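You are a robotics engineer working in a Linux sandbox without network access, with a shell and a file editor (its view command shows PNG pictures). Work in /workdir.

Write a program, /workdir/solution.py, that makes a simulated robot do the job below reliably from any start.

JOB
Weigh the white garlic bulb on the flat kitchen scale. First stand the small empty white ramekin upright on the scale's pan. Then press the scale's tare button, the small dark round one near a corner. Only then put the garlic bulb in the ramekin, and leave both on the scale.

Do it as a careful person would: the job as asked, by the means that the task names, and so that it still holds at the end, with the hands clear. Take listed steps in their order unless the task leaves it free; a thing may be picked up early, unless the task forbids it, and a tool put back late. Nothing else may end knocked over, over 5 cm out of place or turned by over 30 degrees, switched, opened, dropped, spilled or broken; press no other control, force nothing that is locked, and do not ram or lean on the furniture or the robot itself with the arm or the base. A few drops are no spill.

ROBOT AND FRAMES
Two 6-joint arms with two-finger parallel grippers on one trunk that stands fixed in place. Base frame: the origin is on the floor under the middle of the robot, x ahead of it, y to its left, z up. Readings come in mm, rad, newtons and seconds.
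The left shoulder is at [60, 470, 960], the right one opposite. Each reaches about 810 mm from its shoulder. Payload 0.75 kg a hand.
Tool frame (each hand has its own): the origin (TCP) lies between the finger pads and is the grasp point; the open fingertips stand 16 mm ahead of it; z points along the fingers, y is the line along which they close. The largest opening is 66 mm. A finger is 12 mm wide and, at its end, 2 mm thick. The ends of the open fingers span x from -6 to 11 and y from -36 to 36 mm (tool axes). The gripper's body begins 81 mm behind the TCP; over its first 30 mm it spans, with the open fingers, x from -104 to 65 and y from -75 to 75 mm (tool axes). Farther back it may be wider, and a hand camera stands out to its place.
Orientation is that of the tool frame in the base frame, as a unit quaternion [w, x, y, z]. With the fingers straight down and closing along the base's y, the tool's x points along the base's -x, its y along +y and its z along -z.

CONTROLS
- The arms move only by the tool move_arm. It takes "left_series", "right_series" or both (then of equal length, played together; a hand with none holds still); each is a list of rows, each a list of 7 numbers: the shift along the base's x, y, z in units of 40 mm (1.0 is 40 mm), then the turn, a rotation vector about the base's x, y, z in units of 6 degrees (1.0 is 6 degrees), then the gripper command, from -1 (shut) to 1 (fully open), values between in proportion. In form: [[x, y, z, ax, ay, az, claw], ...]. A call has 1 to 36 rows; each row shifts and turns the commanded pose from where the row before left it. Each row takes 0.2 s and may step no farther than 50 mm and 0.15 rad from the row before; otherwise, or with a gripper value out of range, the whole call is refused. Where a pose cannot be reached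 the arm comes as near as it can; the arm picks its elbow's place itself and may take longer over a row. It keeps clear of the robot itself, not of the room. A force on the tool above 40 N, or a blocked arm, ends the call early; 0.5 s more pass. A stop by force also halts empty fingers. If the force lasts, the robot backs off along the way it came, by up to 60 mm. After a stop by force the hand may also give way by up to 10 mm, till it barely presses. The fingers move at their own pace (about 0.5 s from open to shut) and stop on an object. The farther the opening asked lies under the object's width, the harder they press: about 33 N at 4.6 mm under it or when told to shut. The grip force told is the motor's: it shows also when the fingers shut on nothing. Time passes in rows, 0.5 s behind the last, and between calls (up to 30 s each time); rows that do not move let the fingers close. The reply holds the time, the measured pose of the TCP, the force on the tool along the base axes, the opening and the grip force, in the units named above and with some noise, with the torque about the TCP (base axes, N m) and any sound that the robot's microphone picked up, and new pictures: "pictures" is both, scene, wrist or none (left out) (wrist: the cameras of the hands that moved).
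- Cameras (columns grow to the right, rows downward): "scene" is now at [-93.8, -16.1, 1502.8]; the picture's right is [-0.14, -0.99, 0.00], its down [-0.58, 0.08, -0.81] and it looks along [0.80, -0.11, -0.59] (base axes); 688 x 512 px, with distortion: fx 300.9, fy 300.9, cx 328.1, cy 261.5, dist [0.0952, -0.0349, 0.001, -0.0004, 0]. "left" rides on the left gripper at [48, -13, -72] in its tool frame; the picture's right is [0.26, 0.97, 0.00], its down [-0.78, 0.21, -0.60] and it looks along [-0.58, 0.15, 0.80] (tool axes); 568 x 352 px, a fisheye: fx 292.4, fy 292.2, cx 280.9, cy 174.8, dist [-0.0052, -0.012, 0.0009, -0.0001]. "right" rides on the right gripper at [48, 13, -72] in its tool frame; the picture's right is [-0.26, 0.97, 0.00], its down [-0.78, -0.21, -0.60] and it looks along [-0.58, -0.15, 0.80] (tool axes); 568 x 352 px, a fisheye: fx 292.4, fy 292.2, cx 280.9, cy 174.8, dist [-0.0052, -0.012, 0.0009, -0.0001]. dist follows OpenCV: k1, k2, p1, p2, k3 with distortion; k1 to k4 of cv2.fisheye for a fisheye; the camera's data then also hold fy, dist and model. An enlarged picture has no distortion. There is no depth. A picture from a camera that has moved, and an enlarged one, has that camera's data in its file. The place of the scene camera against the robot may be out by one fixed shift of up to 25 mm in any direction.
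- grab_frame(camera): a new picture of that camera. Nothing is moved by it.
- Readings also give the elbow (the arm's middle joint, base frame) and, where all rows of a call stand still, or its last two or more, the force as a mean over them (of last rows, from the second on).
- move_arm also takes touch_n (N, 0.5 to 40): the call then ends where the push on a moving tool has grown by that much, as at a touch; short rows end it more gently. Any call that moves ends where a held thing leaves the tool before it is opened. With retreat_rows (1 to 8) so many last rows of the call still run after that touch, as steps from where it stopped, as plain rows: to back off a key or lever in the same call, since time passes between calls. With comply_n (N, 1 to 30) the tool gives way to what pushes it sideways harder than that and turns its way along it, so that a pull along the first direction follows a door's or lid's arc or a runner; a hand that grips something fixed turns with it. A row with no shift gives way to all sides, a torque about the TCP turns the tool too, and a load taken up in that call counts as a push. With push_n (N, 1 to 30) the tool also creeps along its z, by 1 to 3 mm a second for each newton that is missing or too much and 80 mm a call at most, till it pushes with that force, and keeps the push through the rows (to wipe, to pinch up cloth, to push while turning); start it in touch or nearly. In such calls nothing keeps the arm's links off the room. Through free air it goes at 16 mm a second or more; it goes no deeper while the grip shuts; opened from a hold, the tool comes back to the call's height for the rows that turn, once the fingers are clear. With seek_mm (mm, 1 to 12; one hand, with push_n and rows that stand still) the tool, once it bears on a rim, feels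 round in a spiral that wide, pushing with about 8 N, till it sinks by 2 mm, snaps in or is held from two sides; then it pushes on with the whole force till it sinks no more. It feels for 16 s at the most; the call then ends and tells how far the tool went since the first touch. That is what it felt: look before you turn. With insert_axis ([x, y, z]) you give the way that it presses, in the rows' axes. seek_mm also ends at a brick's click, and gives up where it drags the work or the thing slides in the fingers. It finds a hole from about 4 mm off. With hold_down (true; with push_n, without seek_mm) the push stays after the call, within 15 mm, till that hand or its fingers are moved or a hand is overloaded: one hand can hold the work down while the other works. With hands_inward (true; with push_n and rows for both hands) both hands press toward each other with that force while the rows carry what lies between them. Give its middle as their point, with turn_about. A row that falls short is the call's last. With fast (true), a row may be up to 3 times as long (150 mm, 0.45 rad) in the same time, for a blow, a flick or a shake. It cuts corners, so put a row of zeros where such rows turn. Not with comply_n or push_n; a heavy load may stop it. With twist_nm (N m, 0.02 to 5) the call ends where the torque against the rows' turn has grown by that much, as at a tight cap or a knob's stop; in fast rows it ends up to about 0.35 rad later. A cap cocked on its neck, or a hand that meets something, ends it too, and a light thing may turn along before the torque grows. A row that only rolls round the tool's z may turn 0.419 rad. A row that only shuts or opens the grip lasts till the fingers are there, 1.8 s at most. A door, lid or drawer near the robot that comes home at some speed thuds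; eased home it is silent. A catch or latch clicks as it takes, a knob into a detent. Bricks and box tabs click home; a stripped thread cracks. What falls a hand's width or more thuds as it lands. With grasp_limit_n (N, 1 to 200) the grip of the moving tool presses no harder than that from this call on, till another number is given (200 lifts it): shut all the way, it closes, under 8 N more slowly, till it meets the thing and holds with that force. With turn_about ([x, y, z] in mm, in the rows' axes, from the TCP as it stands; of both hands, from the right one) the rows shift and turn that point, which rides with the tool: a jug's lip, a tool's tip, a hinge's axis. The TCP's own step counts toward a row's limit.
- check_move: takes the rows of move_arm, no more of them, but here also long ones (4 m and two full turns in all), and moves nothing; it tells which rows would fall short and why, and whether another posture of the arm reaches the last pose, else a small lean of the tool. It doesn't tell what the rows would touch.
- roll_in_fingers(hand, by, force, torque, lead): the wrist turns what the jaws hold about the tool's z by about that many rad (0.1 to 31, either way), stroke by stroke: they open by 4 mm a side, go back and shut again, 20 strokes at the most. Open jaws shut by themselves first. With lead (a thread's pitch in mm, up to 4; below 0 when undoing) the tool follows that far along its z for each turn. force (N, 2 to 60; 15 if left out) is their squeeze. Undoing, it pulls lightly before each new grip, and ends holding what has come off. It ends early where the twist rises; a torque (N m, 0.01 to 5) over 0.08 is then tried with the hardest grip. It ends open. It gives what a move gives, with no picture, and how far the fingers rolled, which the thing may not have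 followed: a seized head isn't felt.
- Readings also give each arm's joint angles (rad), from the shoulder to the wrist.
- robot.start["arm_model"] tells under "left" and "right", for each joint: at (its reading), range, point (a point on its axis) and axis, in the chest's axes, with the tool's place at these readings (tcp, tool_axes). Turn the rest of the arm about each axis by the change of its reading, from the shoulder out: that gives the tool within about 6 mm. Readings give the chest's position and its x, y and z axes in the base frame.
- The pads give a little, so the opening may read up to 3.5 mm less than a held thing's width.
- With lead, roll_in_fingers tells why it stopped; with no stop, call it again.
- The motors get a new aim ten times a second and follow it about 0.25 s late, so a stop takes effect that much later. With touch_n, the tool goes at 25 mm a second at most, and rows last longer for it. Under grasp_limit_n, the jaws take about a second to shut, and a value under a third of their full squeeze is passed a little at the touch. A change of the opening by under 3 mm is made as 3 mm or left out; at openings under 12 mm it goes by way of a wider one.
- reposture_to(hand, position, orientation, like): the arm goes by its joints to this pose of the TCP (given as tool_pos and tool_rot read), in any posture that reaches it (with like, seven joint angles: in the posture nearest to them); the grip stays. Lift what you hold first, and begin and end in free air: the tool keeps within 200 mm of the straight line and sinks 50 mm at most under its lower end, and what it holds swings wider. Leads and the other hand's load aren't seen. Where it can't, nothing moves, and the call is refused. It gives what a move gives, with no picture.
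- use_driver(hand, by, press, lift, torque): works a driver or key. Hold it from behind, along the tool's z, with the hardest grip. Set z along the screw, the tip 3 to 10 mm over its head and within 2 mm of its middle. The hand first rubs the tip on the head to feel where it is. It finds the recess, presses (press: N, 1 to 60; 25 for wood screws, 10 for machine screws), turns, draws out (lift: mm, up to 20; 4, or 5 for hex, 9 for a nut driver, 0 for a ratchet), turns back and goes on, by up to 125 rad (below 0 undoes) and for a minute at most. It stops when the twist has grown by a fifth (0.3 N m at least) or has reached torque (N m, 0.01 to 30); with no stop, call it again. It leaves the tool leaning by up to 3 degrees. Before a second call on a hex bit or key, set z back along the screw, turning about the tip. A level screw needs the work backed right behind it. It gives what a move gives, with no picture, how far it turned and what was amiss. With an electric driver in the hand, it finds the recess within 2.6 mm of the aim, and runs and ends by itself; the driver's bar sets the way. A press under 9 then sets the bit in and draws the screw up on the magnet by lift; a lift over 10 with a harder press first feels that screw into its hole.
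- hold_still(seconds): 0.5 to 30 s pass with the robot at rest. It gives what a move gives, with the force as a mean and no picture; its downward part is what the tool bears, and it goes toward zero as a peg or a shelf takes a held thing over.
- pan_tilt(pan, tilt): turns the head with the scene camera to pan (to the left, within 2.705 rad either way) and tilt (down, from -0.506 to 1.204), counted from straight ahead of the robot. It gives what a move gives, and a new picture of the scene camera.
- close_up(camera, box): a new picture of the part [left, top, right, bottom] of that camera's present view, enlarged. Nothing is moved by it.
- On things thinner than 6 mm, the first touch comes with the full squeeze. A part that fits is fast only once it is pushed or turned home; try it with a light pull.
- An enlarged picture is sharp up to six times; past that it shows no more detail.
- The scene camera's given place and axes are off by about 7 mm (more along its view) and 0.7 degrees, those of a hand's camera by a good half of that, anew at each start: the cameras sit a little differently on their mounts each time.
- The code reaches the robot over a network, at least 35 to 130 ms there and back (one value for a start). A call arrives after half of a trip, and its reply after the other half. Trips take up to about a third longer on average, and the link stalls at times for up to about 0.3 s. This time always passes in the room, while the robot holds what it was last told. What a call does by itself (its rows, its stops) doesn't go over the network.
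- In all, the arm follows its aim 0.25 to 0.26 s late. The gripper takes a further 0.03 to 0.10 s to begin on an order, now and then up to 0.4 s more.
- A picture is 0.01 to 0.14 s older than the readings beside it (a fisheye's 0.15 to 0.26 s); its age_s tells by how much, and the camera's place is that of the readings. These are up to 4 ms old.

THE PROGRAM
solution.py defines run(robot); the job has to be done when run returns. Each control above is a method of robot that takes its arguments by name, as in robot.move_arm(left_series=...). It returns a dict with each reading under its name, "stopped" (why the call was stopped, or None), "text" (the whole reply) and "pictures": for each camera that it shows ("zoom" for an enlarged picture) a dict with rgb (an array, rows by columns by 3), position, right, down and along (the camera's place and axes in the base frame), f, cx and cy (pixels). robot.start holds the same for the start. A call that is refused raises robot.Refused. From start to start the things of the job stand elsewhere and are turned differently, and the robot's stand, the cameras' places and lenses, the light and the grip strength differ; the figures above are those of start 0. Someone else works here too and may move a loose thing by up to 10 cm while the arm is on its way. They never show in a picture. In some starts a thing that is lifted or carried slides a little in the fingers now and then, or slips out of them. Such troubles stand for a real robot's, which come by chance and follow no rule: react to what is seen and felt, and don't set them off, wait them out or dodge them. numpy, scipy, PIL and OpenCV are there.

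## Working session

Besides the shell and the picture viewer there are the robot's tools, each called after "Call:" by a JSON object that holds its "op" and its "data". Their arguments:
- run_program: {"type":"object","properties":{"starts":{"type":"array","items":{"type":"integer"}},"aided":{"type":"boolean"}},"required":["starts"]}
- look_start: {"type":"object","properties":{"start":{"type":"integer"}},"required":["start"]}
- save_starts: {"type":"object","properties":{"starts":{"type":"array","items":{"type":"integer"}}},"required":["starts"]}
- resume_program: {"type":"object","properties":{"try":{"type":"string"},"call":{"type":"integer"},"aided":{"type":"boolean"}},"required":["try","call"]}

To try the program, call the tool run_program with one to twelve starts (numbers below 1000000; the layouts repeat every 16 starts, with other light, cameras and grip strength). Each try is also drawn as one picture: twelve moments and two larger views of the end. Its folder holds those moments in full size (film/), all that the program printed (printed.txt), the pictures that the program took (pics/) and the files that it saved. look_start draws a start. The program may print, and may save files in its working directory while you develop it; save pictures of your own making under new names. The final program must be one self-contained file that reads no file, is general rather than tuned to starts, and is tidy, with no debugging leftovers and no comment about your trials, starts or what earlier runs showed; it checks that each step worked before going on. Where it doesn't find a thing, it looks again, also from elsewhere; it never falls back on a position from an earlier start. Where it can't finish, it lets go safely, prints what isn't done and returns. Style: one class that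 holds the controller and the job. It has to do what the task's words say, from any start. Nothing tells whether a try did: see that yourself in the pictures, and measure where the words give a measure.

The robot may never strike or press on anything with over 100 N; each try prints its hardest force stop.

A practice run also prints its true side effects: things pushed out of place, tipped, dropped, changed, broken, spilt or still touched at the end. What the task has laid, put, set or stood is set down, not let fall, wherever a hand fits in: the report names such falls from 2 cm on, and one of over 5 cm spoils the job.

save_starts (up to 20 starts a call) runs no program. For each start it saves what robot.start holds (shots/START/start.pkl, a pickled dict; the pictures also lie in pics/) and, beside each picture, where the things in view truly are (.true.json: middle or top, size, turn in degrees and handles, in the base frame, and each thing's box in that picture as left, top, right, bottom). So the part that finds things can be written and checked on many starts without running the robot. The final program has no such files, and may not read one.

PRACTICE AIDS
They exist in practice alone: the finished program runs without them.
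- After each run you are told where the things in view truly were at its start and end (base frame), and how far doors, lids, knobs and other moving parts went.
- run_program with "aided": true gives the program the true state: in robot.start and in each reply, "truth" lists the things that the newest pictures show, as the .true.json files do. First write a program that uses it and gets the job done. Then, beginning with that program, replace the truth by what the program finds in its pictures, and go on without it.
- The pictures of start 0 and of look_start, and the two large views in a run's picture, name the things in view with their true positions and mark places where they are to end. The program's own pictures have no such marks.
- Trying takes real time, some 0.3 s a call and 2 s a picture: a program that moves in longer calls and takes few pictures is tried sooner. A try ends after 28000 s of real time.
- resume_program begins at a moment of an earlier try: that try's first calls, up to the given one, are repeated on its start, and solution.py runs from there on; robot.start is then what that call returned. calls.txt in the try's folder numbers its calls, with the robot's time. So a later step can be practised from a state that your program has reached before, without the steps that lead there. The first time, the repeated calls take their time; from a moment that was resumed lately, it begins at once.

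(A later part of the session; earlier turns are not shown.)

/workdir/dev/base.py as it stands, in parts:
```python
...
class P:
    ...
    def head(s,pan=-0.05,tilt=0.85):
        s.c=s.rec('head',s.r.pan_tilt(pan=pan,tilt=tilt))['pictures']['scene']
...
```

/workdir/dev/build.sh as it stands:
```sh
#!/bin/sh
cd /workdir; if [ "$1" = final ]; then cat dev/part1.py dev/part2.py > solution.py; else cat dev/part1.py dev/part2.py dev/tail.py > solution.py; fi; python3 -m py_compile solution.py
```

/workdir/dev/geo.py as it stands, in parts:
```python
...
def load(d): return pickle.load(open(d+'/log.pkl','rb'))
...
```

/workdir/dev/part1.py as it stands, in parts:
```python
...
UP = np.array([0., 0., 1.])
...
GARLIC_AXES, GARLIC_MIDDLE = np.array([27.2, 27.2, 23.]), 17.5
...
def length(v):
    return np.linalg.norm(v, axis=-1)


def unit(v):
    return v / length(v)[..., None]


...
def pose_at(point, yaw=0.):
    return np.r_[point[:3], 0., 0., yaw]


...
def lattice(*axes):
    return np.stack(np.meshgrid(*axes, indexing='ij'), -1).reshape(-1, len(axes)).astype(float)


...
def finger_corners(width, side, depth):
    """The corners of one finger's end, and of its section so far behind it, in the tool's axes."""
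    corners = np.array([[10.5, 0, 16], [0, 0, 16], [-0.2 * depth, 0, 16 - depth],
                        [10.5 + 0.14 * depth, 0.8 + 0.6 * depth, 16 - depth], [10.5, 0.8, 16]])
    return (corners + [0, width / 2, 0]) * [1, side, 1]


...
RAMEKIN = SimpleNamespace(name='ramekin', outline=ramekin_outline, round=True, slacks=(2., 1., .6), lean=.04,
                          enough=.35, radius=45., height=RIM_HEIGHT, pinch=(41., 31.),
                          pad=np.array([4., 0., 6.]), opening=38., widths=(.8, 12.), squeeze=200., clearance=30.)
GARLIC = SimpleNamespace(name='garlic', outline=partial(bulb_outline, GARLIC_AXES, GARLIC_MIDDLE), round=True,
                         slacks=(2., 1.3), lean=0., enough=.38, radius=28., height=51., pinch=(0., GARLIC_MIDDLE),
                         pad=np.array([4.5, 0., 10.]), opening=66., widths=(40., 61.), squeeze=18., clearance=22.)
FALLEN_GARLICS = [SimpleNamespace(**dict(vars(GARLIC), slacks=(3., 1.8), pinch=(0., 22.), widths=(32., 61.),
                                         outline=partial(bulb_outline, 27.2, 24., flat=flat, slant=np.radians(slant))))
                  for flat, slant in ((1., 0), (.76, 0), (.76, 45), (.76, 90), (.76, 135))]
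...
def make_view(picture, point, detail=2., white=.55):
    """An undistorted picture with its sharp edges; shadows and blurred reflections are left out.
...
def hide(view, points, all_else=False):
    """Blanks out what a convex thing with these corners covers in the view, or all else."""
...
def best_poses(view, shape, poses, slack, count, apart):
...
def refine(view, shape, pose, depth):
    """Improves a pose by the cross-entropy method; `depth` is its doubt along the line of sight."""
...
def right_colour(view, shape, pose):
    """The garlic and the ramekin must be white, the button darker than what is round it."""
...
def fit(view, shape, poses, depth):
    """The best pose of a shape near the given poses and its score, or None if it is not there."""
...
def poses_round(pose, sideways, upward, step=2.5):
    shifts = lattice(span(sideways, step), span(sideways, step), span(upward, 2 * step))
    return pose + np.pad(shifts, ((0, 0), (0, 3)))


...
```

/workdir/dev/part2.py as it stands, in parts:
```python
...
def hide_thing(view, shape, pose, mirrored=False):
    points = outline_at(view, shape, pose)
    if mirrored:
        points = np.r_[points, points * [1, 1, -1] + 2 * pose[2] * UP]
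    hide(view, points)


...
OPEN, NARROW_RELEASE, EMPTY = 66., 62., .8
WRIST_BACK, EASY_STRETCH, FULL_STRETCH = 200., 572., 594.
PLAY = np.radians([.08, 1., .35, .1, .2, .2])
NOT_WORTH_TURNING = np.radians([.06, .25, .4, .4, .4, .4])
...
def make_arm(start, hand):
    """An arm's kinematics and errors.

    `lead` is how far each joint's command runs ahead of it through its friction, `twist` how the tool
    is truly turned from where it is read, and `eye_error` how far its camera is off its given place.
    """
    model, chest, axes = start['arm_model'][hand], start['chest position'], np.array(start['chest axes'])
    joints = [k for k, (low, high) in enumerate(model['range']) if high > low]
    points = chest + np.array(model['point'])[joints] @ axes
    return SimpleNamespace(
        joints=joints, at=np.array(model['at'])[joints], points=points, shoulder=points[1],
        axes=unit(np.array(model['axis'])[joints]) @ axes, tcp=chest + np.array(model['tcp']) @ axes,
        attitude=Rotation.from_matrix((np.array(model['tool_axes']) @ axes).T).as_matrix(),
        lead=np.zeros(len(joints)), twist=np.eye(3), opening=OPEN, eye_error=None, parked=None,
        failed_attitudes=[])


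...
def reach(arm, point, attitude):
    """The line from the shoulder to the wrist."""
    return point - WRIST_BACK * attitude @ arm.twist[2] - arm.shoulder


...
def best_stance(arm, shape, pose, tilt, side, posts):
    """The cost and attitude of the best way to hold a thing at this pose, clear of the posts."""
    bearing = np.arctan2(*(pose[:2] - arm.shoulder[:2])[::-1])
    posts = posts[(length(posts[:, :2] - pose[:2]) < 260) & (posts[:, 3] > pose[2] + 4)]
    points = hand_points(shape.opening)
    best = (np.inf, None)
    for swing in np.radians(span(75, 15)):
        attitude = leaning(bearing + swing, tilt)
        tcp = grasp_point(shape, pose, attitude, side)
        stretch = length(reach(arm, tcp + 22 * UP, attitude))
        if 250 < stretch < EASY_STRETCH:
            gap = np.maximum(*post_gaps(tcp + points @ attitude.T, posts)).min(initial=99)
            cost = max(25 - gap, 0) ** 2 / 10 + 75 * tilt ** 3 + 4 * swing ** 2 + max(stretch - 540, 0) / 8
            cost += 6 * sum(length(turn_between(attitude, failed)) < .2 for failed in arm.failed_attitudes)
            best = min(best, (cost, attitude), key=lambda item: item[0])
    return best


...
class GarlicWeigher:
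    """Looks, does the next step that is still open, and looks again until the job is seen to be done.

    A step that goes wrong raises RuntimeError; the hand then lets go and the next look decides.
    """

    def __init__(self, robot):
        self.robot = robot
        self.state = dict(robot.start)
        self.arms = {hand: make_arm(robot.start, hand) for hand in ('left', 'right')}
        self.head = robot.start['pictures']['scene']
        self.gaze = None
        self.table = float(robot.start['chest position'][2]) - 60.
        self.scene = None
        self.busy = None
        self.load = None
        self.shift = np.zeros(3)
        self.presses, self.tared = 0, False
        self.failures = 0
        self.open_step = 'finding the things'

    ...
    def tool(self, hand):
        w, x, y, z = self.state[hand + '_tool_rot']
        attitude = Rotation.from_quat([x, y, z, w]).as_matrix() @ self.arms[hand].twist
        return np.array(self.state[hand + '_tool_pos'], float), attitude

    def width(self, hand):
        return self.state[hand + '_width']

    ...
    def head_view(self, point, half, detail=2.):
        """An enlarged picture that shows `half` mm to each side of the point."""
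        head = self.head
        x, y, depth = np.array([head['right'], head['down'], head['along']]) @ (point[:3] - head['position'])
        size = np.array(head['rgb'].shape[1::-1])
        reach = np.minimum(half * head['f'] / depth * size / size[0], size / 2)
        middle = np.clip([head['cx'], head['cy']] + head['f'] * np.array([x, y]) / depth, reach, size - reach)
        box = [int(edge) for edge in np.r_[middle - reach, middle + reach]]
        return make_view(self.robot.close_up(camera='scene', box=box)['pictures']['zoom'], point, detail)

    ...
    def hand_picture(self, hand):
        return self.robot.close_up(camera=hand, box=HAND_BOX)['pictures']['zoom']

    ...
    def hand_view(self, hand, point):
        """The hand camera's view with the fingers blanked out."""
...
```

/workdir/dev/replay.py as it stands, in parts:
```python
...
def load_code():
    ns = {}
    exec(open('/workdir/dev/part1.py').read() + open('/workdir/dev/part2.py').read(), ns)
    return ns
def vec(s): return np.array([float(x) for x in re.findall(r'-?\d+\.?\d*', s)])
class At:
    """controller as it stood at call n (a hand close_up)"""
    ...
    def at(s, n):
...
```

```bash
cd /workdir && sed -n '431,$p' dev/part2.py
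```

```text
        shift, score = refine(view, fingers, best_poses(view, fingers, shifts, 1.5, 1, 1)[0], 1.)
        if score > .55:
            self.arms[hand].eye_error = shift[:3]

    def hand_view(self, hand, point):
        """The hand camera's view with the fingers blanked out."""
        arm, (tcp, attitude) = self.arms[hand], self.tool(hand)
        view = make_view(self.hand_picture(hand), point, detail=1.6, white=.25)
        turn = attitude @ arm.twist @ attitude.T
        view.eye, view.axes = tcp + turn @ (view.eye - tcp) - attitude @ arm.eye_error, view.axes @ turn.T
        for side in (1, -1):
            hide(view, tcp + finger_corners(self.width(hand), side, 65) @ attitude.T)
        return view

    def straighten(self, hand, ramekin):
        """Learns the tool's twist from how the upright ramekin seems to lean; returns its pose without that."""
        arm, (tcp, attitude) = self.arms[hand], self.tool(hand)
        lean = ramekin[3:] * [1, 1, 0]
        arm.twist = arm.twist @ turned(-lean @ attitude)
        return pose_at(tcp + turned(-lean) @ (ramekin[:3] - tcp))

    def look(self, hand, shape, pose, sideways, upward):
        """A thing's pose; a fallen garlic's outline is too rough to tell its distance, so it keeps its height."""
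        view = self.hand_view(hand, pose)
        if shape.name == GARLIC.name:
            hide_thing(view, RAMEKIN, pose_at(self.scene.ramekin[:3] + self.shift))
        if any(shape is form for form in FALLEN_GARLICS):
            fits = [fit(view, form, poses_round(pose, sideways, 0), 0.) for form in FALLEN_GARLICS]
        else:
            fits = [fit(view, shape, poses_round(pose, sideways, upward), 3.)]
        if not any(fits):
            raise RuntimeError(f'the {hand} hand does not see the {shape.name}')
        return max(filter(None, fits), key=lambda found: found[1])[0]

    # ------------------------------------------------------------ steps

    def plan(self, shape, *poses, into=None):
        """The cheapest hand, side and attitudes that serve at these poses; the cost is infinite if none does.

        A thing is set down leaning as it was picked up, but the fingers enter the ramekin as upright as they can.
        """
        posts = [self.posts(shape), self.posts(shape, into)]
        best = SimpleNamespace(cost=np.inf)
        for hand, arm in self.arms.items():
            for side in (1, -1) if shape.pinch[0] else (1,):
                choices = [[best_stance(arm, shape, pose, tilt, side, near) for tilt in TILTS]
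                           for pose, near in zip(poses, posts)]
                if into:
                    choices[1] = [min(choices[1][1:], key=lambda choice: choice[0])] * len(TILTS)
                for stances in zip(*choices):
                    costs, turns = zip(*stances)
                    if sum(costs) < best.cost:
                        best = SimpleNamespace(cost=sum(costs), hand=hand, side=side, attitudes=turns)
        return best

    def free_spots(self, shape):
        """Bare places on the table for a thing, those first that suit both arms and have room."""
        view, top = self.scene.views[0]
        spots = lattice(np.arange(200, 650, 10), span(400, 10), [self.table])
        border = project(view, spots[:, None] + arc(68., 0., 12)[0])
        spots = spots[sample(top, border).all(1)]
        room = post_gaps(spots, self.posts(shape))[0].min(1) - shape.radius
        far = np.max([length(spots - arm.shoulder) for arm in self.arms.values()], axis=0)
        order = np.argsort(far - np.minimum(room, 45))
        return [pose_at(spot) for spot in spots[order][room[order] > 25][:24:4]]

    def hover(self, plan, shape, pose):
        """Brings a hand above a thing; returns its pose as that hand sees it and as the head does."""
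        hand, attitude = plan.hand, plan.attitudes[0]
        arm, self.busy = self.arms[hand], hand
        arm.opening = OPEN if arm.eye_error is None else shape.opening
        expected = pose + np.pad(self.shift, (0, 3))
        point = grasp_point(shape, expected, attitude, plan.side)
        for back in (130., 105., 155.):
            self.move(hand, (point - back * attitude[:, 2], attitude), step=40.)
            if arm.eye_error is None:
                self.calibrate(hand)
            if arm.eye_error is not None:
                break
        else:
            raise RuntimeError(f'the {hand} camera does not see its fingertips')
        self.set_fingers(hand, shape.opening, grasp_limit_n=200)
        seen = self.look(hand, shape, expected, 50, 35)
        if shape is RAMEKIN and not pose[3:].any():
            seen = self.straighten(hand, seen)
        if shape is not TARE:
            again = fit(self.head_view(pose, 150), shape, poses_round(pose, 55, 0), 0.)
            pose = pose if again is None else again[0]
        return seen, pose

    def close_in(self, plan, shape, pose, attitude, *backs):
        """Nears a thing along the fingers and looks at it anew from each of these distances."""
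        for back in backs:
            point = grasp_point(shape, pose, attitude, plan.side)
            self.move(plan.hand, (point - back * attitude[:, 2], attitude), step=12.)
            before, pose = pose, self.look(plan.hand, shape, pose, 15, 10)
            if length(pose[:3] - before[:3]) > 9 + back / 8:
                raise RuntimeError(f'the {shape.name} has moved')
        return pose

    def check_hold(self, shape):
        if not shape.widths[0] < self.width(self.busy) < shape.widths[1]:
            raise RuntimeError(f'the {shape.name} is not properly in the fingers')

    def pick_up(self, plan, shape, start):
        pose, start = self.hover(plan, shape, start)
        attitude = turned(pose[3:] * [1, 1, 0]) @ plan.attitudes[0]
        pose = self.close_in(plan, shape, pose, attitude, 80., 48., 22.)
        self.settle(plan.hand, grasp_point(shape, pose, attitude, plan.side), attitude)
        self.set_fingers(plan.hand, 0, grasp_limit_n=shape.squeeze)
        self.wait(plan.hand)
        self.check_hold(shape)
        self.shift = (pose - start)[:3]
        self.load = SimpleNamespace(shape=shape, side=plan.side, way_back=(pose, plan.attitudes[0]))

    def holding_at(self, pose, attitude):
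        return grasp_point(self.load.shape, pose, attitude, self.load.side)

    def carry(self, goal, attitude):
        """Takes the held thing to above a goal that is given as the hand sees it."""
        hand, load = self.busy, self.load
        tcp, now = self.tool(hand)
        posts = self.posts(load.shape) + np.insert(self.shift, 2, 0)
        start = tcp - self.holding_at(np.zeros(6), now)
        path = carrying_path(load, start, goal, now, attitude, self.table + self.shift[2], posts)
        self.settle(hand, *path[0], tolerance=2.)
        self.move(hand, *path[1:])

    def set_down(self, goal, attitude):
        shape, point = self.load.shape, self.holding_at(goal, attitude)
        self.move(self.busy, (point + 9 * UP, attitude), step=8.)
        if not -16 < self.press_down(self.busy, 4.) - point[2] < 24:
            raise RuntimeError(f'the {shape.name} was not borne at the height of its place')
        self.release(shape.opening)

    def put_in_ramekin(self, attitude):
        """Centres the fingers in the ramekin and lowers the garlic as far as they fit."""
        hand = self.busy
        ramekin = pose_at(self.scene.ramekin[:3] + self.shift)
        for lift, sideways, upward in ((GARLIC.clearance, 30, 15), (6, 8, 0), (-8, 4, 0)):
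            over_rim = pose_at(above(ramekin, RIM_HEIGHT) + lift * UP)
            self.move(hand, (self.holding_at(over_rim, attitude), attitude), step=8.)
            self.check_hold(self.load.shape)
            tcp, now = self.tool(hand)
            view = self.hand_view(hand, ramekin)
            hide(view, tcp + now @ GARLIC.pad + 1.15 * GARLIC_AXES * unit(lattice(*[(-2, -1, 1, 2)] * 3)))
            found = fit(view, RAMEKIN, poses_round(ramekin, sideways, 0), 0.)
            if upward and (found is None or found[1] < .42):
                found = fit(view, RAMEKIN, poses_round(ramekin, sideways, upward), 0.)
                if found is None:
                    raise RuntimeError(f'the {hand} hand does not see the ramekin')
            if found is not None:
                ramekin = found[0]
        rim = self.holding_at(pose_at(above(ramekin, RIM_HEIGHT)), attitude)
        self.move(hand, (rim - 17 * UP, attitude), step=5.)
        if self.press_down(hand, 2.) > rim[2] - 12:
            raise RuntimeError('the garlic does not go into the ramekin')
        self.release(NARROW_RELEASE)

    def release(self, opening):
        """Opens and draws back. Fingers that the rim hinders ease off and rise a little, lest they lift the ramekin."""
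        hand, self.load = self.busy, None
        for _ in range(8):
            self.set_fingers(hand, opening)
            if self.width(hand) > opening - 1:
                break
            self.set_fingers(hand, self.width(hand) - 4)
            self.back_off(hand, 4.)
        self.back_off(hand, 90.)

    def bring(self, shape, goal=None):
        """Takes a thing to its goal; if no hand reaches both, or with no goal, to a free spot on the table."""
        start = getattr(self.scene, shape.name)
        into = None if shape is RAMEKIN else RAMEKIN
        plan = SimpleNamespace(cost=np.inf) if goal is None else self.plan(shape, start, goal, into=into)
        cost, spot = plan.cost, goal
        for free in self.free_spots(shape) if cost > HANDOVER_COST else ():
            first = self.plan(shape, start, free)
            rest = 0. if goal is None else self.plan(shape, free, goal, into=into).cost
            if first.cost + rest + HANDOVER_COST < cost:
                plan, cost, spot = first, first.cost + rest + HANDOVER_COST, free
        if cost == np.inf:
            raise RuntimeError(f'no hand can bring the {shape.name} to its place')
        self.pick_up(plan, shape, start)
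        target = pose_at(spot[:3] + self.shift)
        self.carry(target, plan.attitudes[1])
        self.check_hold(shape)
        if into and spot is goal:
            self.put_in_ramekin(plan.attitudes[1])
        else:
            self.set_down(target, plan.attitudes[1])

    def press_tare(self):
        button = pose_at(on_scale(self.scene.scale, BUTTON))
        plan = self.plan(TARE, button)
        if plan.cost == np.inf:
            raise RuntimeError('the tare button is out of reach')
        attitude = plan.attitudes[0]
        button, _ = self.hover(plan, TARE, button)
        button = self.close_in(plan, TARE, button, attitude, 80., 48., 28.)
        self.settle(plan.hand, grasp_point(TARE, button, attitude, 1) + 8 * UP, attitude)
        self.presses += 1
        self.press_down(plan.hand, min(5. * self.presses, 30.))
        self.back_off(plan.hand, 90.)

    def let_go(self):
        """Leaves the busy hand empty and clear; what it holds goes back to where it was taken, or else straight down."""
        hand, load = self.busy, self.load
        if hand is None:
            return
        self.wait(hand)
        if load is not None and self.width(hand) > EMPTY:
            way_back, load.way_back = load.way_back, None
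            if way_back:
                self.carry(*way_back)
            self.press_down(hand, 4.)
        self.release(max(self.arms[hand].opening, min(self.width(hand) + 16, OPEN)))

    def next_step(self):
        """Does what the scene asks for next; returns True when nothing is left to do."""
        scene = self.scene = self.survey()
        pan = on_scale(scene.scale, PAN)
        on_pan = length(scene.ramekin[:2] - pan[:2]) < (35 if self.tared else 17)
        garlic_off = not over_scale(scene.scale, scene.garlic, GARLIC.radius / 2)
        if scene.filled:
            self.open_step = None if on_pan else 'keeping the ramekin on the pan'
            return True
        if not on_pan:
            self.presses, self.tared = 0, False
        elif garlic_off:
            self.tared = self.presses > 0 and scene.shows_zero
        if not self.tared and not garlic_off:
            self.open_step = 'clearing the scale'
            self.bring(scene.garlic_form)
        elif not on_pan:
            self.open_step = 'standing the ramekin on the pan'
            self.bring(RAMEKIN, pose_at(pan))
        elif not self.tared:
            self.open_step = 'taring the scale'
            self.press_tare()
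        else:
            self.open_step = 'putting the garlic in the ramekin'
            self.bring(scene.garlic_form, pose_at(scene.ramekin[:3] + FLOOR_HEIGHT * UP))
        return False

    def recover(self, error):
        print(f'Trouble: {error}.')
        if self.busy and self.failures:
            self.arms[self.busy].failed_attitudes.append(self.tool(self.busy)[1])
        self.failures += 1
        for _ in range(3):
            try:
                self.let_go()
                self.park()
                return
            except (RuntimeError, self.robot.Refused) as further:
                print(f'Trouble: {further}.')

    def run(self):
        for _ in range(30):
            try:
                if self.next_step():
                    break
                self.failures = 0
            except (RuntimeError, self.robot.Refused) as error:
                self.recover(error)
                if self.failures == 8:
                    break
        print('Done.' if self.open_step is None else f'Not done: {self.open_step} and what follows.')


def run(robot):
    GarlicWeigher(robot).run()
```

```bash
cd /workdir && cat dev/tail.py dev/replay.py dev/r63.py dev/sum.py dev/d.sh; ls runs 2>/dev/null | tail -5; ls | head -30
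```

```text
# ---- development wrapper
import pickle, traceback, os
_LOG = []; _TXT = open('dbg.txt', 'w'); _N = [0]; _last = [0]
np.set_printoptions(suppress=True, linewidth=200, precision=1)
def _p(*a): print(_N[0], *a, file=_TXT, flush=True)
class _Rec:
    def __init__(s, r): s._r = r; s.start = r.start; s.Refused = r.Refused; s.T = {}
    def __getattr__(s, n):
        def call(**k):
            r = getattr(s._r, n)(**k); _N[0] += 1; d = dict(r)
            if d.get('pictures'): d['pictures'] = {c: {**p, 'rgb': cv2.imencode('.jpg', p['rgb'], [1, 97])[1]} for c, p in d['pictures'].items()}
            _LOG.append((n, k, d)); return r
        return call
def _wrap(name, after):
    f = getattr(GarlicWeigher, name)
    def g(s, *a, **k):
        o = f(s, *a, **k); after(s, o, *a, **k); return o
    setattr(GarlicWeigher, name, g)
_fit = fit
def fit(view, shape, poses, depth):
    o = _fit(view, shape, poses, depth); g = np.median(poses, 0)
    _p('  fit', shape.name + 'F' * any(shape is f for f in FALLEN_GARLICS), 'head' if view.eye[2] > 1400 else 'hand', 'NONE' if o is None else f'{o[0][:3]} d{o[0][:3]-g[:3]} lean{np.degrees(o[0][3:5])} {o[1]:.2f}')
    _LOG.append(('fit', dict(n=_N[0], shape=shape.name, px=project(view, outline_at(view, shape, g if o is None else o[0])), f=view.f, score=o and o[1], open=view.open > 0), {}))
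    return o
_ink = ink_width
def ink_width(v, s):
    o = _ink(v, s); _p('  ink', o); return o
_mv = GarlicWeigher.move
def _move(s, hand, *path, **k):
    arm = s.arms[hand]; J = lambda: inverse(arm, *s.tool(hand), np.array(s.state[hand + '_joint angles'])[arm.joints])
    q0 = J(); l0 = arm.lead.copy(); p0 = s.tool(hand)[0]
    _mv(s, hand, *path, **k)
    _last[0] = s.tool(hand)[0]; q1 = J(); qt = inverse(arm, *path[-1], q1)
    _LOG.append(('joint', dict(hand=hand, q0=q0, q1=q1, qt=qt, l0=l0, l1=arm.lead.copy(), n=_N[0], d=path[-1][0] - p0, e=s.tool(hand)[0] - path[-1][0]), {}))
    _p('    mv', hand[0], 'd', path[-1][0] - p0, 'err', s.tool(hand)[0] - path[-1][0], 'F', s.state[hand + '_ft_force'], 'w', s.width(hand), 'z %.1f' % s.tool(hand)[0][2])
GarlicWeigher.move = _move
_wrap('survey', lambda s, o: _p('SURVEY t', s.state['time_s'], o.scale[:3], o.ramekin[:3], np.degrees(o.ramekin[3:5]), o.garlic[:3], o.filled, len(o.clutter)))
_wrap('plan', lambda s, o, sh, *a, **k: _p('PLAN', sh.name, [x[:3] for x in a], o.cost < 1e9 and (o.hand, round(o.cost, 1), o.side, [(round(np.degrees(np.arctan2(-A[0, 1], A[1, 1]))), round(np.degrees(np.arccos(-A[2, 2])))) for A in o.attitudes])))
_wrap('calibrate', lambda s, o, h: _p('CAL', h, s.arms[h].eye_error))
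_wrap('hover', lambda s, o, *a: _p('HOVER shift', (o[0] - o[1])[:3]))
_wrap('pick_up', lambda s, o, *a: _p('PICKED', s.shift, s.width(s.busy), s.state[s.busy + '_finger_force']))
_wrap('press_down', lambda s, o, h, f: _p('PRESSED', f, 'z %.1f' % o, 'moved', s.tool(h)[0] - _last[0], 'F', s.state[h + '_ft_force'], 't', s.state['time_s']))
_wrap('send', lambda s, o, h, rows, **k: 'push_n' in k and _p('    push', s.tool(h)[0], s.state[h + '_ft_force'], s.width(h)))
_wrap('straighten', lambda s, o, h, r: _p('TWIST', h, np.degrees(Rotation.from_matrix(s.arms[h].twist).as_rotvec())))
_lg = GarlicWeigher.let_go
def _let_go(s):
    _p('LETGO', traceback.format_exc().splitlines()[-1]); _lg(s)
GarlicWeigher.let_go = _let_go
def _truth_before(name):
    f = getattr(GarlicWeigher, name)
    def g(s, *a):
        if 'truth' in s.robot.start:
            r = s.robot.close_up(camera=s.busy, box=HAND_BOX)
            _p('TRUTH at', name, [(t['name'][0], t['centre'], t.get('tilt')) for t in r['truth'] if t['name'] in ('ramekin', 'garlic bulb')])
        f(s, *a)
    setattr(GarlicWeigher, name, g)
_truth_before('release')
_sf = GarlicWeigher.set_fingers
def _set_fingers(s, h, w, **k):
    _sf(s, h, w, **k)
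    if w == NARROW_RELEASE and 'truth' in s.robot.start:
        r = s.robot.close_up(camera=s.busy, box=HAND_BOX)
        _p('OPENED', s.width(h), 'z', s.tool(h)[0][2], [(t['name'][0], t['centre'], t.get('tilt')) for t in r['truth'] if t['name'] in ('ramekin', 'garlic bulb')])
GarlicWeigher.set_fingers = _set_fingers
_wrap('set_fingers', lambda s, o, h, w, **k: _p('    fingers %.1f' % w, s.width(h)))
def run(robot):
    try:
        GarlicWeigher(_Rec(robot)).run()
    except Exception:
        print(traceback.format_exc()[-700:])
    finally:
        st = {k: v for k, v in robot.start.items()}
        pickle.dump((st, _LOG), open('log.pkl', 'wb'))
import pickle, sys, re, numpy as np, cv2
from scipy.spatial.transform import Rotation
np.set_printoptions(suppress=True, precision=1, linewidth=200)
def load_code():
    ns = {}
    exec(open('/workdir/dev/part1.py').read() + open('/workdir/dev/part2.py').read(), ns)
    return ns
def vec(s): return np.array([float(x) for x in re.findall(r'-?\d+\.?\d*', s)])
class At:
    """controller as it stood at call n (a hand close_up)"""
    def __init__(s, ns, run):
        s.ns = ns; s.start, L = pickle.load(open(f'/workdir/runs/{run}/log.pkl', 'rb'))
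        s.calls = [e for e in L if e[0] not in ('fit', 'joint')]; s.txt = open(f'/workdir/runs/{run}/dbg.txt').read().splitlines()
    def close_up(s, **k):
        d = s.calls[s.n - 1][2]
        return {'pictures': {c: {**p, 'rgb': cv2.imdecode(p['rgb'], 1)} for c, p in d['pictures'].items()}}
    def at(s, n):
        s.n = n; g = s.ns['GarlicWeigher'](s)
        for c in s.calls[:n]:
            if c[0] == 'move_arm': g.state.update(c[2])
        for ln in s.txt:
            p = ln.split()
            if p[0].isdigit() and int(p[0]) < n:
                if p[1] == 'CAL' and 'None' not in ln: g.arms[p[2]].eye_error = vec(ln[ln.index('['):])
                if p[1] == 'TWIST': g.arms[p[2]].twist = Rotation.from_rotvec(np.radians(vec(ln[ln.index('['):]))).as_matrix()
        return g, s.calls[n - 1][1]['camera']
import sys, glob; sys.path.insert(0,'/workdir/dev')
from replay import *
ns=load_code(); globals().update(ns)
full=[];empty=[]
for d in sorted(glob.glob('/workdir/runs/01[3467]_start*')):
    A=At(ns,d.split('/')[-1]); last=None; rows=[]
    for ln in A.txt:
        p=ln.split()
        if p[1:4]==['fit','ramekin','head'] and 'NONE' not in ln: last=(int(p[0]),vec(ln[ln.index('['):])[:3])
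        if p[1:2]==['SURVEY'] and last:
            x=vec(ln[ln.index('['):])
            if x[5]-x[2]>10: rows.append((*last,'True' in ln))
    for n,r,f in rows[-3:]:
        A.n=n; floor=pose_at(r+FLOOR_HEIGHT*UP); v=make_view(A.close_up()['pictures']['zoom'],floor)
        for h in (RIM_HEIGHT,RIM_HEIGHT-7): hide(v,r+arc(RIM_INSIDE,h,30)[0],all_else=True)
        o=fit(v,GARLIC,poses_round(floor,12,0),0.); (full if f else empty).append(o[1] if o else 0)
np.set_printoptions(precision=2); print('full',np.sort(full)); print('empty',len(empty),np.sort(empty)[-10:])
import sys, glob, re, pickle, numpy as np
vec=lambda s: np.array([float(x) for x in re.findall(r'-?\d+\.?\d*', s)])
for d in sorted(glob.glob('/workdir/runs/'+sys.argv[1]+'_start*')):
    st,L=pickle.load(open(d+'/log.pkl','rb')); calls=[e for e in L if e[0] not in('fit','joint')]
    def tr(n,name):
        for c in calls[:n][::-1]:
            for t in c[2].get('truth',[]):
                if t['name'].startswith(name): return np.array(t['centre'])
    out=[]; sv=0; k=0
    for ln in open(d+'/dbg.txt'):
        p=ln.split()
        if not p[0].isdigit(): continue
        n=int(p[0])
        if p[1]=='SURVEY': sv=n
        if p[1]=='PLAN' and n==sv and k!=sv: k=sv; out.append(p[2][0].upper())
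        if p[1]=='LETGO':
            name='garlic' if 'garlic' in ln else 'ramekin'
            out.append(f'[{n} {" ".join(p[-4:])[-22:]} moved {np.linalg.norm(tr(n+2,name)-tr(sv,name)):.0f}]')
        if p[1]=='PRESSED' and p[2]=='2.0': out.append('in:')
        if p[1]=='TRUTH' and out[-1]=='in:': v=vec(ln[ln.index('['):]); out.append(f'g{v[6]:.0f}')
        if p[1]=='OPENED': v=vec(ln[ln.index('['):]); out.append(f'w{p[2]}r{v[2]-941:.0f}g{v[6]:.0f}')
    print(d[-2:],' '.join(out))
#!/bin/sh
# d.sh rundir pattern
grep -E "$2" /workdir/runs/$1/dbg.txt | sed 's/np.float64//g; s/array//g; s/  */ /g' | cut -c1-${3:-150}
019_start71
019_start72
019_start73
019_start74
019_start75
__pycache__
dev
pics
runs
shots
solution.py
start0
```

```bash
cd /workdir && dev/d.sh 019_start75 'fit .* hand|LETGO' 130 | head -60
```

```text
13 fit ramekin hand [408.4 -49.1 909.1] d[ 5.1 -23.8 10.7] lean[-0.9 -0.8] 0.51
16 fit ramekin hand [406.2 -48.9 903.7] d[-0.3 -2.2 -3.9] lean[-0.2 0.5] 0.46
18 fit ramekin hand NONE
18 LETGO RuntimeError: the left hand does not see the ramekin
31 fit ramekin hand [402.5 -47.6 906.1] d[ 4. -23. 3.2] lean[0.5 1.8] 0.50
34 fit ramekin hand [408.7 -55.9 898.9] d[ 1.4 -7.1 -9.2] lean[-4. -0.6] 0.43
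36 fit ramekin hand [408.3 -51.8 902. ] d[-0.4 4.1 3.1] lean[-3.3 -1.5] 0.36
38 fit ramekin hand [407.3 -50.5 901.1] d[-1.1 1.3 -0.8] lean[-3.3 -1.8] 0.39
59 fit tare button hand [555.4 169.3 920.4] d[ 8.2 -2.9 0.6] lean[-0. 0.] 1.00
61 fit tare button hand [555.4 170.1 918. ] d[ 0. 0.8 -2.4] lean[-0. 0.] 1.00
63 fit tare button hand [553.8 171. 919.2] d[-1.6 0.9 1.2] lean[-0. 0.] 1.00
65 fit tare button hand [553.6 171.4 918.5] d[-0.2 0.4 -0.6] lean[-0. 0.] 1.00
80 fit garlic hand [ 403.5 -170.2 913.4] d[-6.5 0.3 15.6] lean[0. 0.] 0.91
83 fit garlic hand [ 408. -167.4 901.3] d[ 4.5 2.8 -12.2] lean[0. 0.] 0.80
85 fit garlic hand [ 410.3 -167. 898.6] d[ 2.4 0.4 -2.7] lean[0. 0.] 0.73
87 fit garlic hand [ 411.8 -166.3 894.9] d[ 1.5 0.7 -3.7] lean[0. 0.] 0.72
107 fit garlic hand [415.1 -31.8 905.3] d[-3.4 -2.9 9.1] lean[0. 0.] 0.49
110 fit garlic hand [415.6 -33.3 903. ] d[ 0.5 -1.4 -2.2] lean[0. 0.] 0.46
112 fit garlic hand NONE
112 LETGO RuntimeError: the left hand does not see the garlic
125 fit garlic hand [415.1 -32.1 905.8] d[-4.9 -3.2 11.2] lean[ 0. -0.] 0.47
128 fit garlic hand [415.7 -32.8 902. ] d[ 0.7 -0.6 -3.8] lean[ 0. -0.] 0.45
130 fit garlic hand [415.4 -31.7 899.2] d[-0.3 1.1 -2.8] lean[0. 0.] 0.40
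132 fit garlic hand [416.2 -32.3 900.3] d[ 0.8 -0.6 1.1] lean[0. 0.] 0.45
139 fit ramekin hand [435.7 113.5 918.3] d[ 2.4 -2.2 -0. ] lean[-0.9 -2.2] 0.37
139 fit ramekin hand [437.9 112.7 903.3] d[ 4.6 -3. -15. ] lean[-0. -0.7] 0.40
141 fit ramekin hand [437.3 112.8 903.3] d[-0.7 0.2 0. ] lean[-0.2 -0. ] 0.38
143 fit ramekin hand [436.3 108.8 903.3] d[-1. -4. 0.] lean[-2.9 0.9] 0.43
```

```bash
cd /workdir && cat > dev/r64.py <<'EOF'
import sys, glob; sys.path.insert(0,'/workdir/dev')
from replay import *
ns=load_code(); globals().update(ns)
S={'ramekin':RAMEKIN,'garlic':GARLIC}
for d in sorted(glob.glob('/workdir/runs/01[3-9]_start*')):
    try: A=At(ns,d.split('/')[-1])
    except Exception as e: continue
    last=None
    for ln in A.txt:
        p=ln.split()
        if p[1:2]==['SURVEY']: last=None; sv=int(p[0])
        if p[1:2]==['fit'] and p[2] in S and p[3]=='hand':
            n=int(p[0])
            if 'NONE' not in ln: last=(p[2],vec(ln[ln.index('['):])[:3],n)
            elif last and last[0]==p[2] and n-last[2]<=3 and n>last[2]:
                g,hand=A.at(n); sh=S[p[2]]; pose=pose_at(last[1]); v=g.hand_view(hand,pose)
                res=[refine(v,sh,q,3.) for q in best_poses(v,sh,poses_round(pose,15,10),sh.slacks[0],3,7)]
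                def tr(n):
                    for c in A.calls[:n][::-1]:
                        for t in c[2].get('truth',[]):
                            if t['name'].startswith(p[2]): return np.array(t['centre'])
                try: mv=length(tr(n+2)-tr(sv))
                except Exception: mv=-1
                print(d[-11:],n,p[2],'moved %.0f'%mv,[('%.2f'%s,'%.0f'%length(q[:3]-pose[:3]),bool(right_colour(v,sh,q))) for q,s in res])
EOF
python3 dev/r64.py
```

```text
013_start46 17 ramekin moved 62 [('0.23', '34', True), ('0.28', '70', True), ('0.36', '63', True)]
013_start46 155 ramekin moved 0 [('0.47', '4', True), ('0.46', '5', True), ('0.47', '4', True)]
014_start50 106 ramekin moved 0 [('0.41', '4', True), ('0.43', '4', True), ('0.43', '4', True)]
014_start51 109 ramekin moved 0 [('0.38', '3', True), ('0.38', '3', True), ('0.38', '3', True)]
014_start52 17 ramekin moved 76 [('0.19', '22', True), ('0.26', '56', True), ('0.22', '28', True)]
016_start57 46 ramekin moved 98 [('0.30', '28', True), ('0.26', '29', True), ('0.27', '23', True)]
017_start63 17 ramekin moved 82 [('0.27', '11', True), ('0.23', '7', True), ('0.22', '8', True)]
017_start63 82 garlic moved 0 [('0.68', '2', True), ('0.68', '3', True), ('0.68', '3', True)]
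017_start63 102 garlic moved 0 [('0.67', '4', True), ('0.67', '4', True), ('0.67', '4', True)]
017_start63 122 garlic moved 0 [('0.76', '5', True), ('0.76', '5', True), ('0.76', '5', True)]
017_start64 17 ramekin moved 66 [('0.38', '34', True), ('0.43', '36', True), ('0.42', '37', True)]
018_start62 45 ramekin moved 68 [('0.24', '45', True), ('0.18', '37', True), ('0.16', '16', True)]
018_start66 17 ramekin moved 82 [('0.36', '82', True), ('0.35', '74', True), ('0.30', '69', True)]
018_start67 17 ramekin moved 88 [('0.46', '24', True), ('0.43', '40', True), ('0.43', '38', True)]
019_start68 45 ramekin moved 63 [('0.24', '33', True), ('0.23', '33', True), ('0.21', '36', True)]
019_start69 17 ramekin moved 52 [('0.34', '21', True), ('0.39', '166', True), ('0.20', '27', True)]
019_start70 103 ramekin moved 0 [('0.26', '7', True), ('0.26', '7', True), ('0.26', '8', True)]
019_start72 15 ramekin moved 86 [('0.18', '20', True), ('0.21', '23', True), ('0.19', '22', True)]
019_start75 18 ramekin moved 0 [('0.36', '13', True), ('0.37', '13', True), ('0.36', '12', True)]
019_start75 112 garlic moved 0 [('0.37', '4', True), ('0.37', '4', True), ('0.37', '4', True)]
```

```bash
cd /workdir && cat > dev/r65.py <<'EOF'
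import sys, glob; sys.path.insert(0,'/workdir/dev')
from replay import *
ns=load_code(); globals().update(ns)
S={'ramekin':RAMEKIN,'garlic':GARLIC}
mv0=ns['make_view']
for d in sorted(glob.glob('/workdir/runs/01[3-9]_start*')):
    try: A=At(ns,d.split('/')[-1])
    except Exception as e: continue
    last=None
    for ln in A.txt:
        p=ln.split()
        if p[1:2]==['SURVEY']: last=None; sv=int(p[0])
        if p[1:2]==['fit'] and p[2] in S and p[3]=='hand':
            n=int(p[0])
            low = 'NONE' in ln or float(p[-1])<.42
            if low and last and last[0]==p[2] and n-last[2]<=3 and n>last[2]:
                g,hand=A.at(n); sh=S[p[2]]; pose=pose_at(last[1])
                if g.width(hand)>40 and g.width(hand)<61: continue
                out=[]
                for det in (1.6,1.2,.9):
                    ns['make_view']=lambda pic,pt,detail,white: mv0(pic,pt,det,white)
                    v=g.hand_view(hand,pose)
                    res=[refine(v,sh,q,3.) for q in best_poses(v,sh,poses_round(pose,15,10),sh.slacks[0],3,7)]
                    res=[r for r in res if length(r[0][:3]-pose[:3])<20]
                    q,s=max(res,key=lambda r:r[1],default=(pose,0))
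                    out.append('%.2f@%.0f'%(s,length(q[:3]-pose[:3])))
                def tr(n):
                    for c in A.calls[:n][::-1]:
                        for t in c[2].get('truth',[]):
                            if t['name'].startswith(p[2]): return np.array(t['centre'])
                try: mv=length(tr(n+2)-tr(sv))
                except Exception: mv=-1
                print(d[-11:],n,p[2][0],'moved %.0f'%mv,*out)
            if 'NONE' not in ln: last=(p[2],vec(ln[ln.index('['):])[:3],n)
EOF
python3 dev/r65.py
```

```text
013_start41 17 r moved 0 0.42@7 0.47@7 0.52@7
013_start41 19 r moved 4 0.39@3 0.43@3 0.48@6
013_start46 17 r moved 62 0.00@0 0.00@0 0.00@0
014_start52 17 r moved 76 0.00@0 0.00@0 0.00@0
016_start57 46 r moved 98 0.00@0 0.00@0 0.00@0
016_start59 141 r moved 0 0.48@2 0.55@3 0.61@3
016_start59 143 r moved 8 0.45@1 0.47@1 0.50@1
017_start63 17 r moved 82 0.27@11 0.26@12 0.19@14
017_start63 82 g moved 0 0.68@3 0.69@3 0.69@3
017_start63 102 g moved 0 0.67@4 0.69@4 0.70@5
017_start63 122 g moved 0 0.76@5 0.75@5 0.75@5
017_start64 17 r moved 66 0.00@0 0.00@0 0.52@13
018_start62 45 r moved 68 0.16@16 0.00@0 0.00@0
018_start66 17 r moved 82 0.00@0 0.00@0 0.00@0
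018_start67 17 r moved 88 0.00@0 0.54@16 0.00@0
018_start67 37 r moved 4 0.39@7 0.45@8 0.49@8
019_start68 19 r moved 1 0.42@1 0.37@4 0.46@1
019_start68 45 r moved 63 0.00@0 0.00@0 0.00@0
019_start69 17 r moved 52 0.00@0 0.00@0 0.00@0
019_start72 15 r moved 86 0.18@20 0.00@0 0.00@0
019_start75 18 r moved 0 0.37@13 0.44@7 0.48@7
019_start75 36 r moved 0 0.39@5 0.44@2 0.50@2
019_start75 38 r moved 2 0.41@2 0.45@2 0.48@2
019_start75 112 g moved 0 0.37@4 0.42@4 0.47@5
019_start75 130 g moved 0 0.39@3 0.43@3 0.48@4
```

```bash
cd /workdir && python3 - <<'EOF'
import re
p=open('dev/part2.py').read()
def rep(a,b):
    global p
    assert p.count(a)==1,(p.count(a),a)
    p=p.replace(a,b)

rep('''    def hand_view(self, hand, point):
        """The hand camera's view with the fingers blanked out."""
        arm, (tcp, attitude) = self.arms[hand], self.tool(hand)
        view = make_view(self.hand_picture(hand), point, detail=1.6, white=.25)
        turn = attitude @ arm.twist @ attitude.T
        view.eye, view.axes = tcp + turn @ (view.eye - tcp) - attitude @ arm.eye_error, view.axes @ turn.T
        for side in (1, -1):
            hide(view, tcp + finger_corners(self.width(hand), side, 65) @ attitude.T)
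        return view
''','''    def hand_views(self, hand, point):
        """The hand camera's view with the fingers blanked out; then a coarser one, in which faint edges stand out."""
        arm, (tcp, attitude) = self.arms[hand], self.tool(hand)
        picture, turn = self.hand_picture(hand), attitude @ arm.twist @ attitude.T
        for detail in (1.6, 1.):
            view = make_view(picture, point, detail, white=.25)
            view.eye, view.axes = tcp + turn @ (view.eye - tcp) - attitude @ arm.eye_error, view.axes @ turn.T
            for side in (1, -1):
                hide(view, tcp + finger_corners(self.width(hand), side, 65) @ attitude.T)
            yield view
''')
rep('''        view = self.hand_view(hand, pose)
        if shape.name == GARLIC.name:
            hide_thing(view, RAMEKIN, pose_at(self.scene.ramekin[:3] + self.shift))
        if any(shape is form for form in FALLEN_GARLICS):
            fits = [fit(view, form, poses_round(pose, sideways, 0), 0.) for form in FALLEN_GARLICS]
        else:
            fits = [fit(view, shape, poses_round(pose, sideways, upward), 3.)]
        if not any(fits):
            raise RuntimeError(f'the {hand} hand does not see the {shape.name}')
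        return max(filter(None, fits), key=lambda found: found[1])[0]
''','''        for view in self.hand_views(hand, pose):
            if shape.name == GARLIC.name:
                hide_thing(view, RAMEKIN, pose_at(self.scene.ramekin[:3] + self.shift))
            if any(shape is form for form in FALLEN_GARLICS):
                fits = [fit(view, form, poses_round(pose, sideways, 0), 0.) for form in FALLEN_GARLICS]
            else:
                fits = [fit(view, shape, poses_round(pose, sideways, upward), 3.)]
            if any(fits):
                return max(filter(None, fits), key=lambda found: found[1])[0]
        raise RuntimeError(f'the {hand} hand does not see the {shape.name}')

    def look_past_garlic(self, hand, ramekin, sideways, upward):
        """The pose of the ramekin behind the held garlic, or None. Other heights are tried if it fits badly."""
        tcp, attitude = self.tool(hand)
        for view in self.hand_views(hand, ramekin):
            hide(view, tcp + attitude @ GARLIC.pad + 1.15 * GARLIC_AXES * unit(lattice(*[(-2, -1, 1, 2)] * 3)))
            found = fit(view, RAMEKIN, poses_round(ramekin, sideways, 0), 0.)
            if upward and (found is None or found[1] < .42):
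                found = fit(view, RAMEKIN, poses_round(ramekin, sideways, upward), 0.)
            if found is not None:
                return found[0]
        return None
''')
rep('''            tcp, now = self.tool(hand)
            view = self.hand_view(hand, ramekin)
            hide(view, tcp + now @ GARLIC.pad + 1.15 * GARLIC_AXES * unit(lattice(*[(-2, -1, 1, 2)] * 3)))
            found = fit(view, RAMEKIN, poses_round(ramekin, sideways, 0), 0.)
            if upward and (found is None or found[1] < .42):
                found = fit(view, RAMEKIN, poses_round(ramekin, sideways, upward), 0.)
                if found is None:
                    raise RuntimeError(f'the {hand} hand does not see the ramekin')
            if found is not None:
                ramekin = found[0]
''','''            seen = self.look_past_garlic(hand, ramekin, sideways, upward)
            if seen is not None:
                ramekin = seen
            elif lift == GARLIC.clearance:
                raise RuntimeError(f'the {hand} hand does not see the ramekin')
''')
rep('''        reach = np.minimum(half * head['f'] / depth * size / size[0], size / 2)
        middle = np.clip([head['cx'], head['cy']] + head['f'] * np.array([x, y]) / depth, reach, size - reach)
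        box = [int(edge) for edge in np.r_[middle - reach, middle + reach]]
''','''        extent = np.minimum(half * head['f'] / depth * size / size[0], size / 2)
        middle = np.clip([head['cx'], head['cy']] + head['f'] * np.array([x, y]) / depth, extent, size - extent)
        box = [int(edge) for edge in np.r_[middle - extent, middle + extent]]
''')
rep("stretch = length(reach(arm, tcp + 22 * UP, attitude))","stretch = length(reach(arm, tcp + LEAST_LIFT * UP, attitude))")
rep("WRIST_BACK, EASY_STRETCH, FULL_STRETCH = 200., 572., 594.\n","WRIST_BACK, EASY_STRETCH, FULL_STRETCH, LEAST_LIFT = 200., 572., 594., 22.\n")
rep('''    is truly turned from where it is read, and `eye_error` how far its camera is off its given place.
''','''    is truly turned from where it is read, and `eye_error` how far its camera is off its given place.
    `failed_attitudes` are those in which a step has gone wrong more than once.
''')
rep('''    A step that goes wrong raises RuntimeError; the hand then lets go and the next look decides.
''','''    A step that goes wrong raises RuntimeError; the hand then lets go and the next look decides.
    `busy` is the hand at work and `load` what it holds. `shift` leads from where the head sees
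    a thing to where the hand does.
''')
open('dev/part2.py','w').write(p)
EOF
awk 'length>120{print FILENAME": "FNR": "length}' dev/part1.py dev/part2.py
python3 - <<'EOF'
import glob,pickle,json,numpy as np
r=[]
for d in glob.glob('/workdir/shots/*'):
    try:
        s=pickle.load(open(d+'/start.pkl','rb'))
    except Exception as e: continue
    f=glob.glob(d+'/**/*scene*.true.json',recursive=True)
    t=json.load(open(f[0]))
    t=t if isinstance(t,list) else t.get('things',t)
    z=[x['centre'][2] for x in t if x['name']=='ramekin']
    r.append((s['chest position'][2],z[0] if z else np.nan))
r=np.array(r); print(len(r),np.nanmin(r,0),np.nanmax(r,0))
EOF
```

```text
dev/part2.py: 648: 121
16 [959.8 923. ] [960.2 923. ]
```

```bash
cd /workdir && python3 - <<'EOF'
p=open('dev/part2.py').read()
def rep(a,b,n=1):
    global p
    assert p.count(a)==n,(p.count(a),a)
    p=p.replace(a,b)
rep('"""Leaves the busy hand empty and clear; what it holds goes back to where it was taken, or else straight down."""','"""Leaves the busy hand empty and clear; its load goes back to where it was taken, or else straight down."""')
rep("except (RuntimeError, self.robot.Refused) as","except self.troubles as",2)
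rep("        self.robot = robot\n","        self.robot = robot\n        self.troubles = (RuntimeError, ValueError, cv2.error, robot.Refused)\n")
open('dev/part2.py','w').write(p)
EOF
awk 'length>120{print FILENAME": "FNR": "length}' dev/part1.py dev/part2.py
cp dev/part1.py dev/part1_v5.py; cp dev/part2.py dev/part2_v5.py
dev/build.sh final; python3 -m pyflakes solution.py 2>&1 | head; python3 - <<'EOF'
import ast,re
s=open('/workdir/solution.py').read(); t=ast.parse(s)
names=[]
for n in ast.walk(t):
    if isinstance(n,ast.FunctionDef): names.append(n.name)
for n in t.body:
    if isinstance(n,ast.Assign):
        for x in ast.walk(n.targets[0]):
            if isinstance(x,ast.Name): names.append(x.id)
print([n for n in names if len(re.findall(r'\b'+n+r'\b',s))<2]); print(len(s.splitlines()))
EOF
```

```text
python3.13: No module named pyflakes
['__init__']
1038
```

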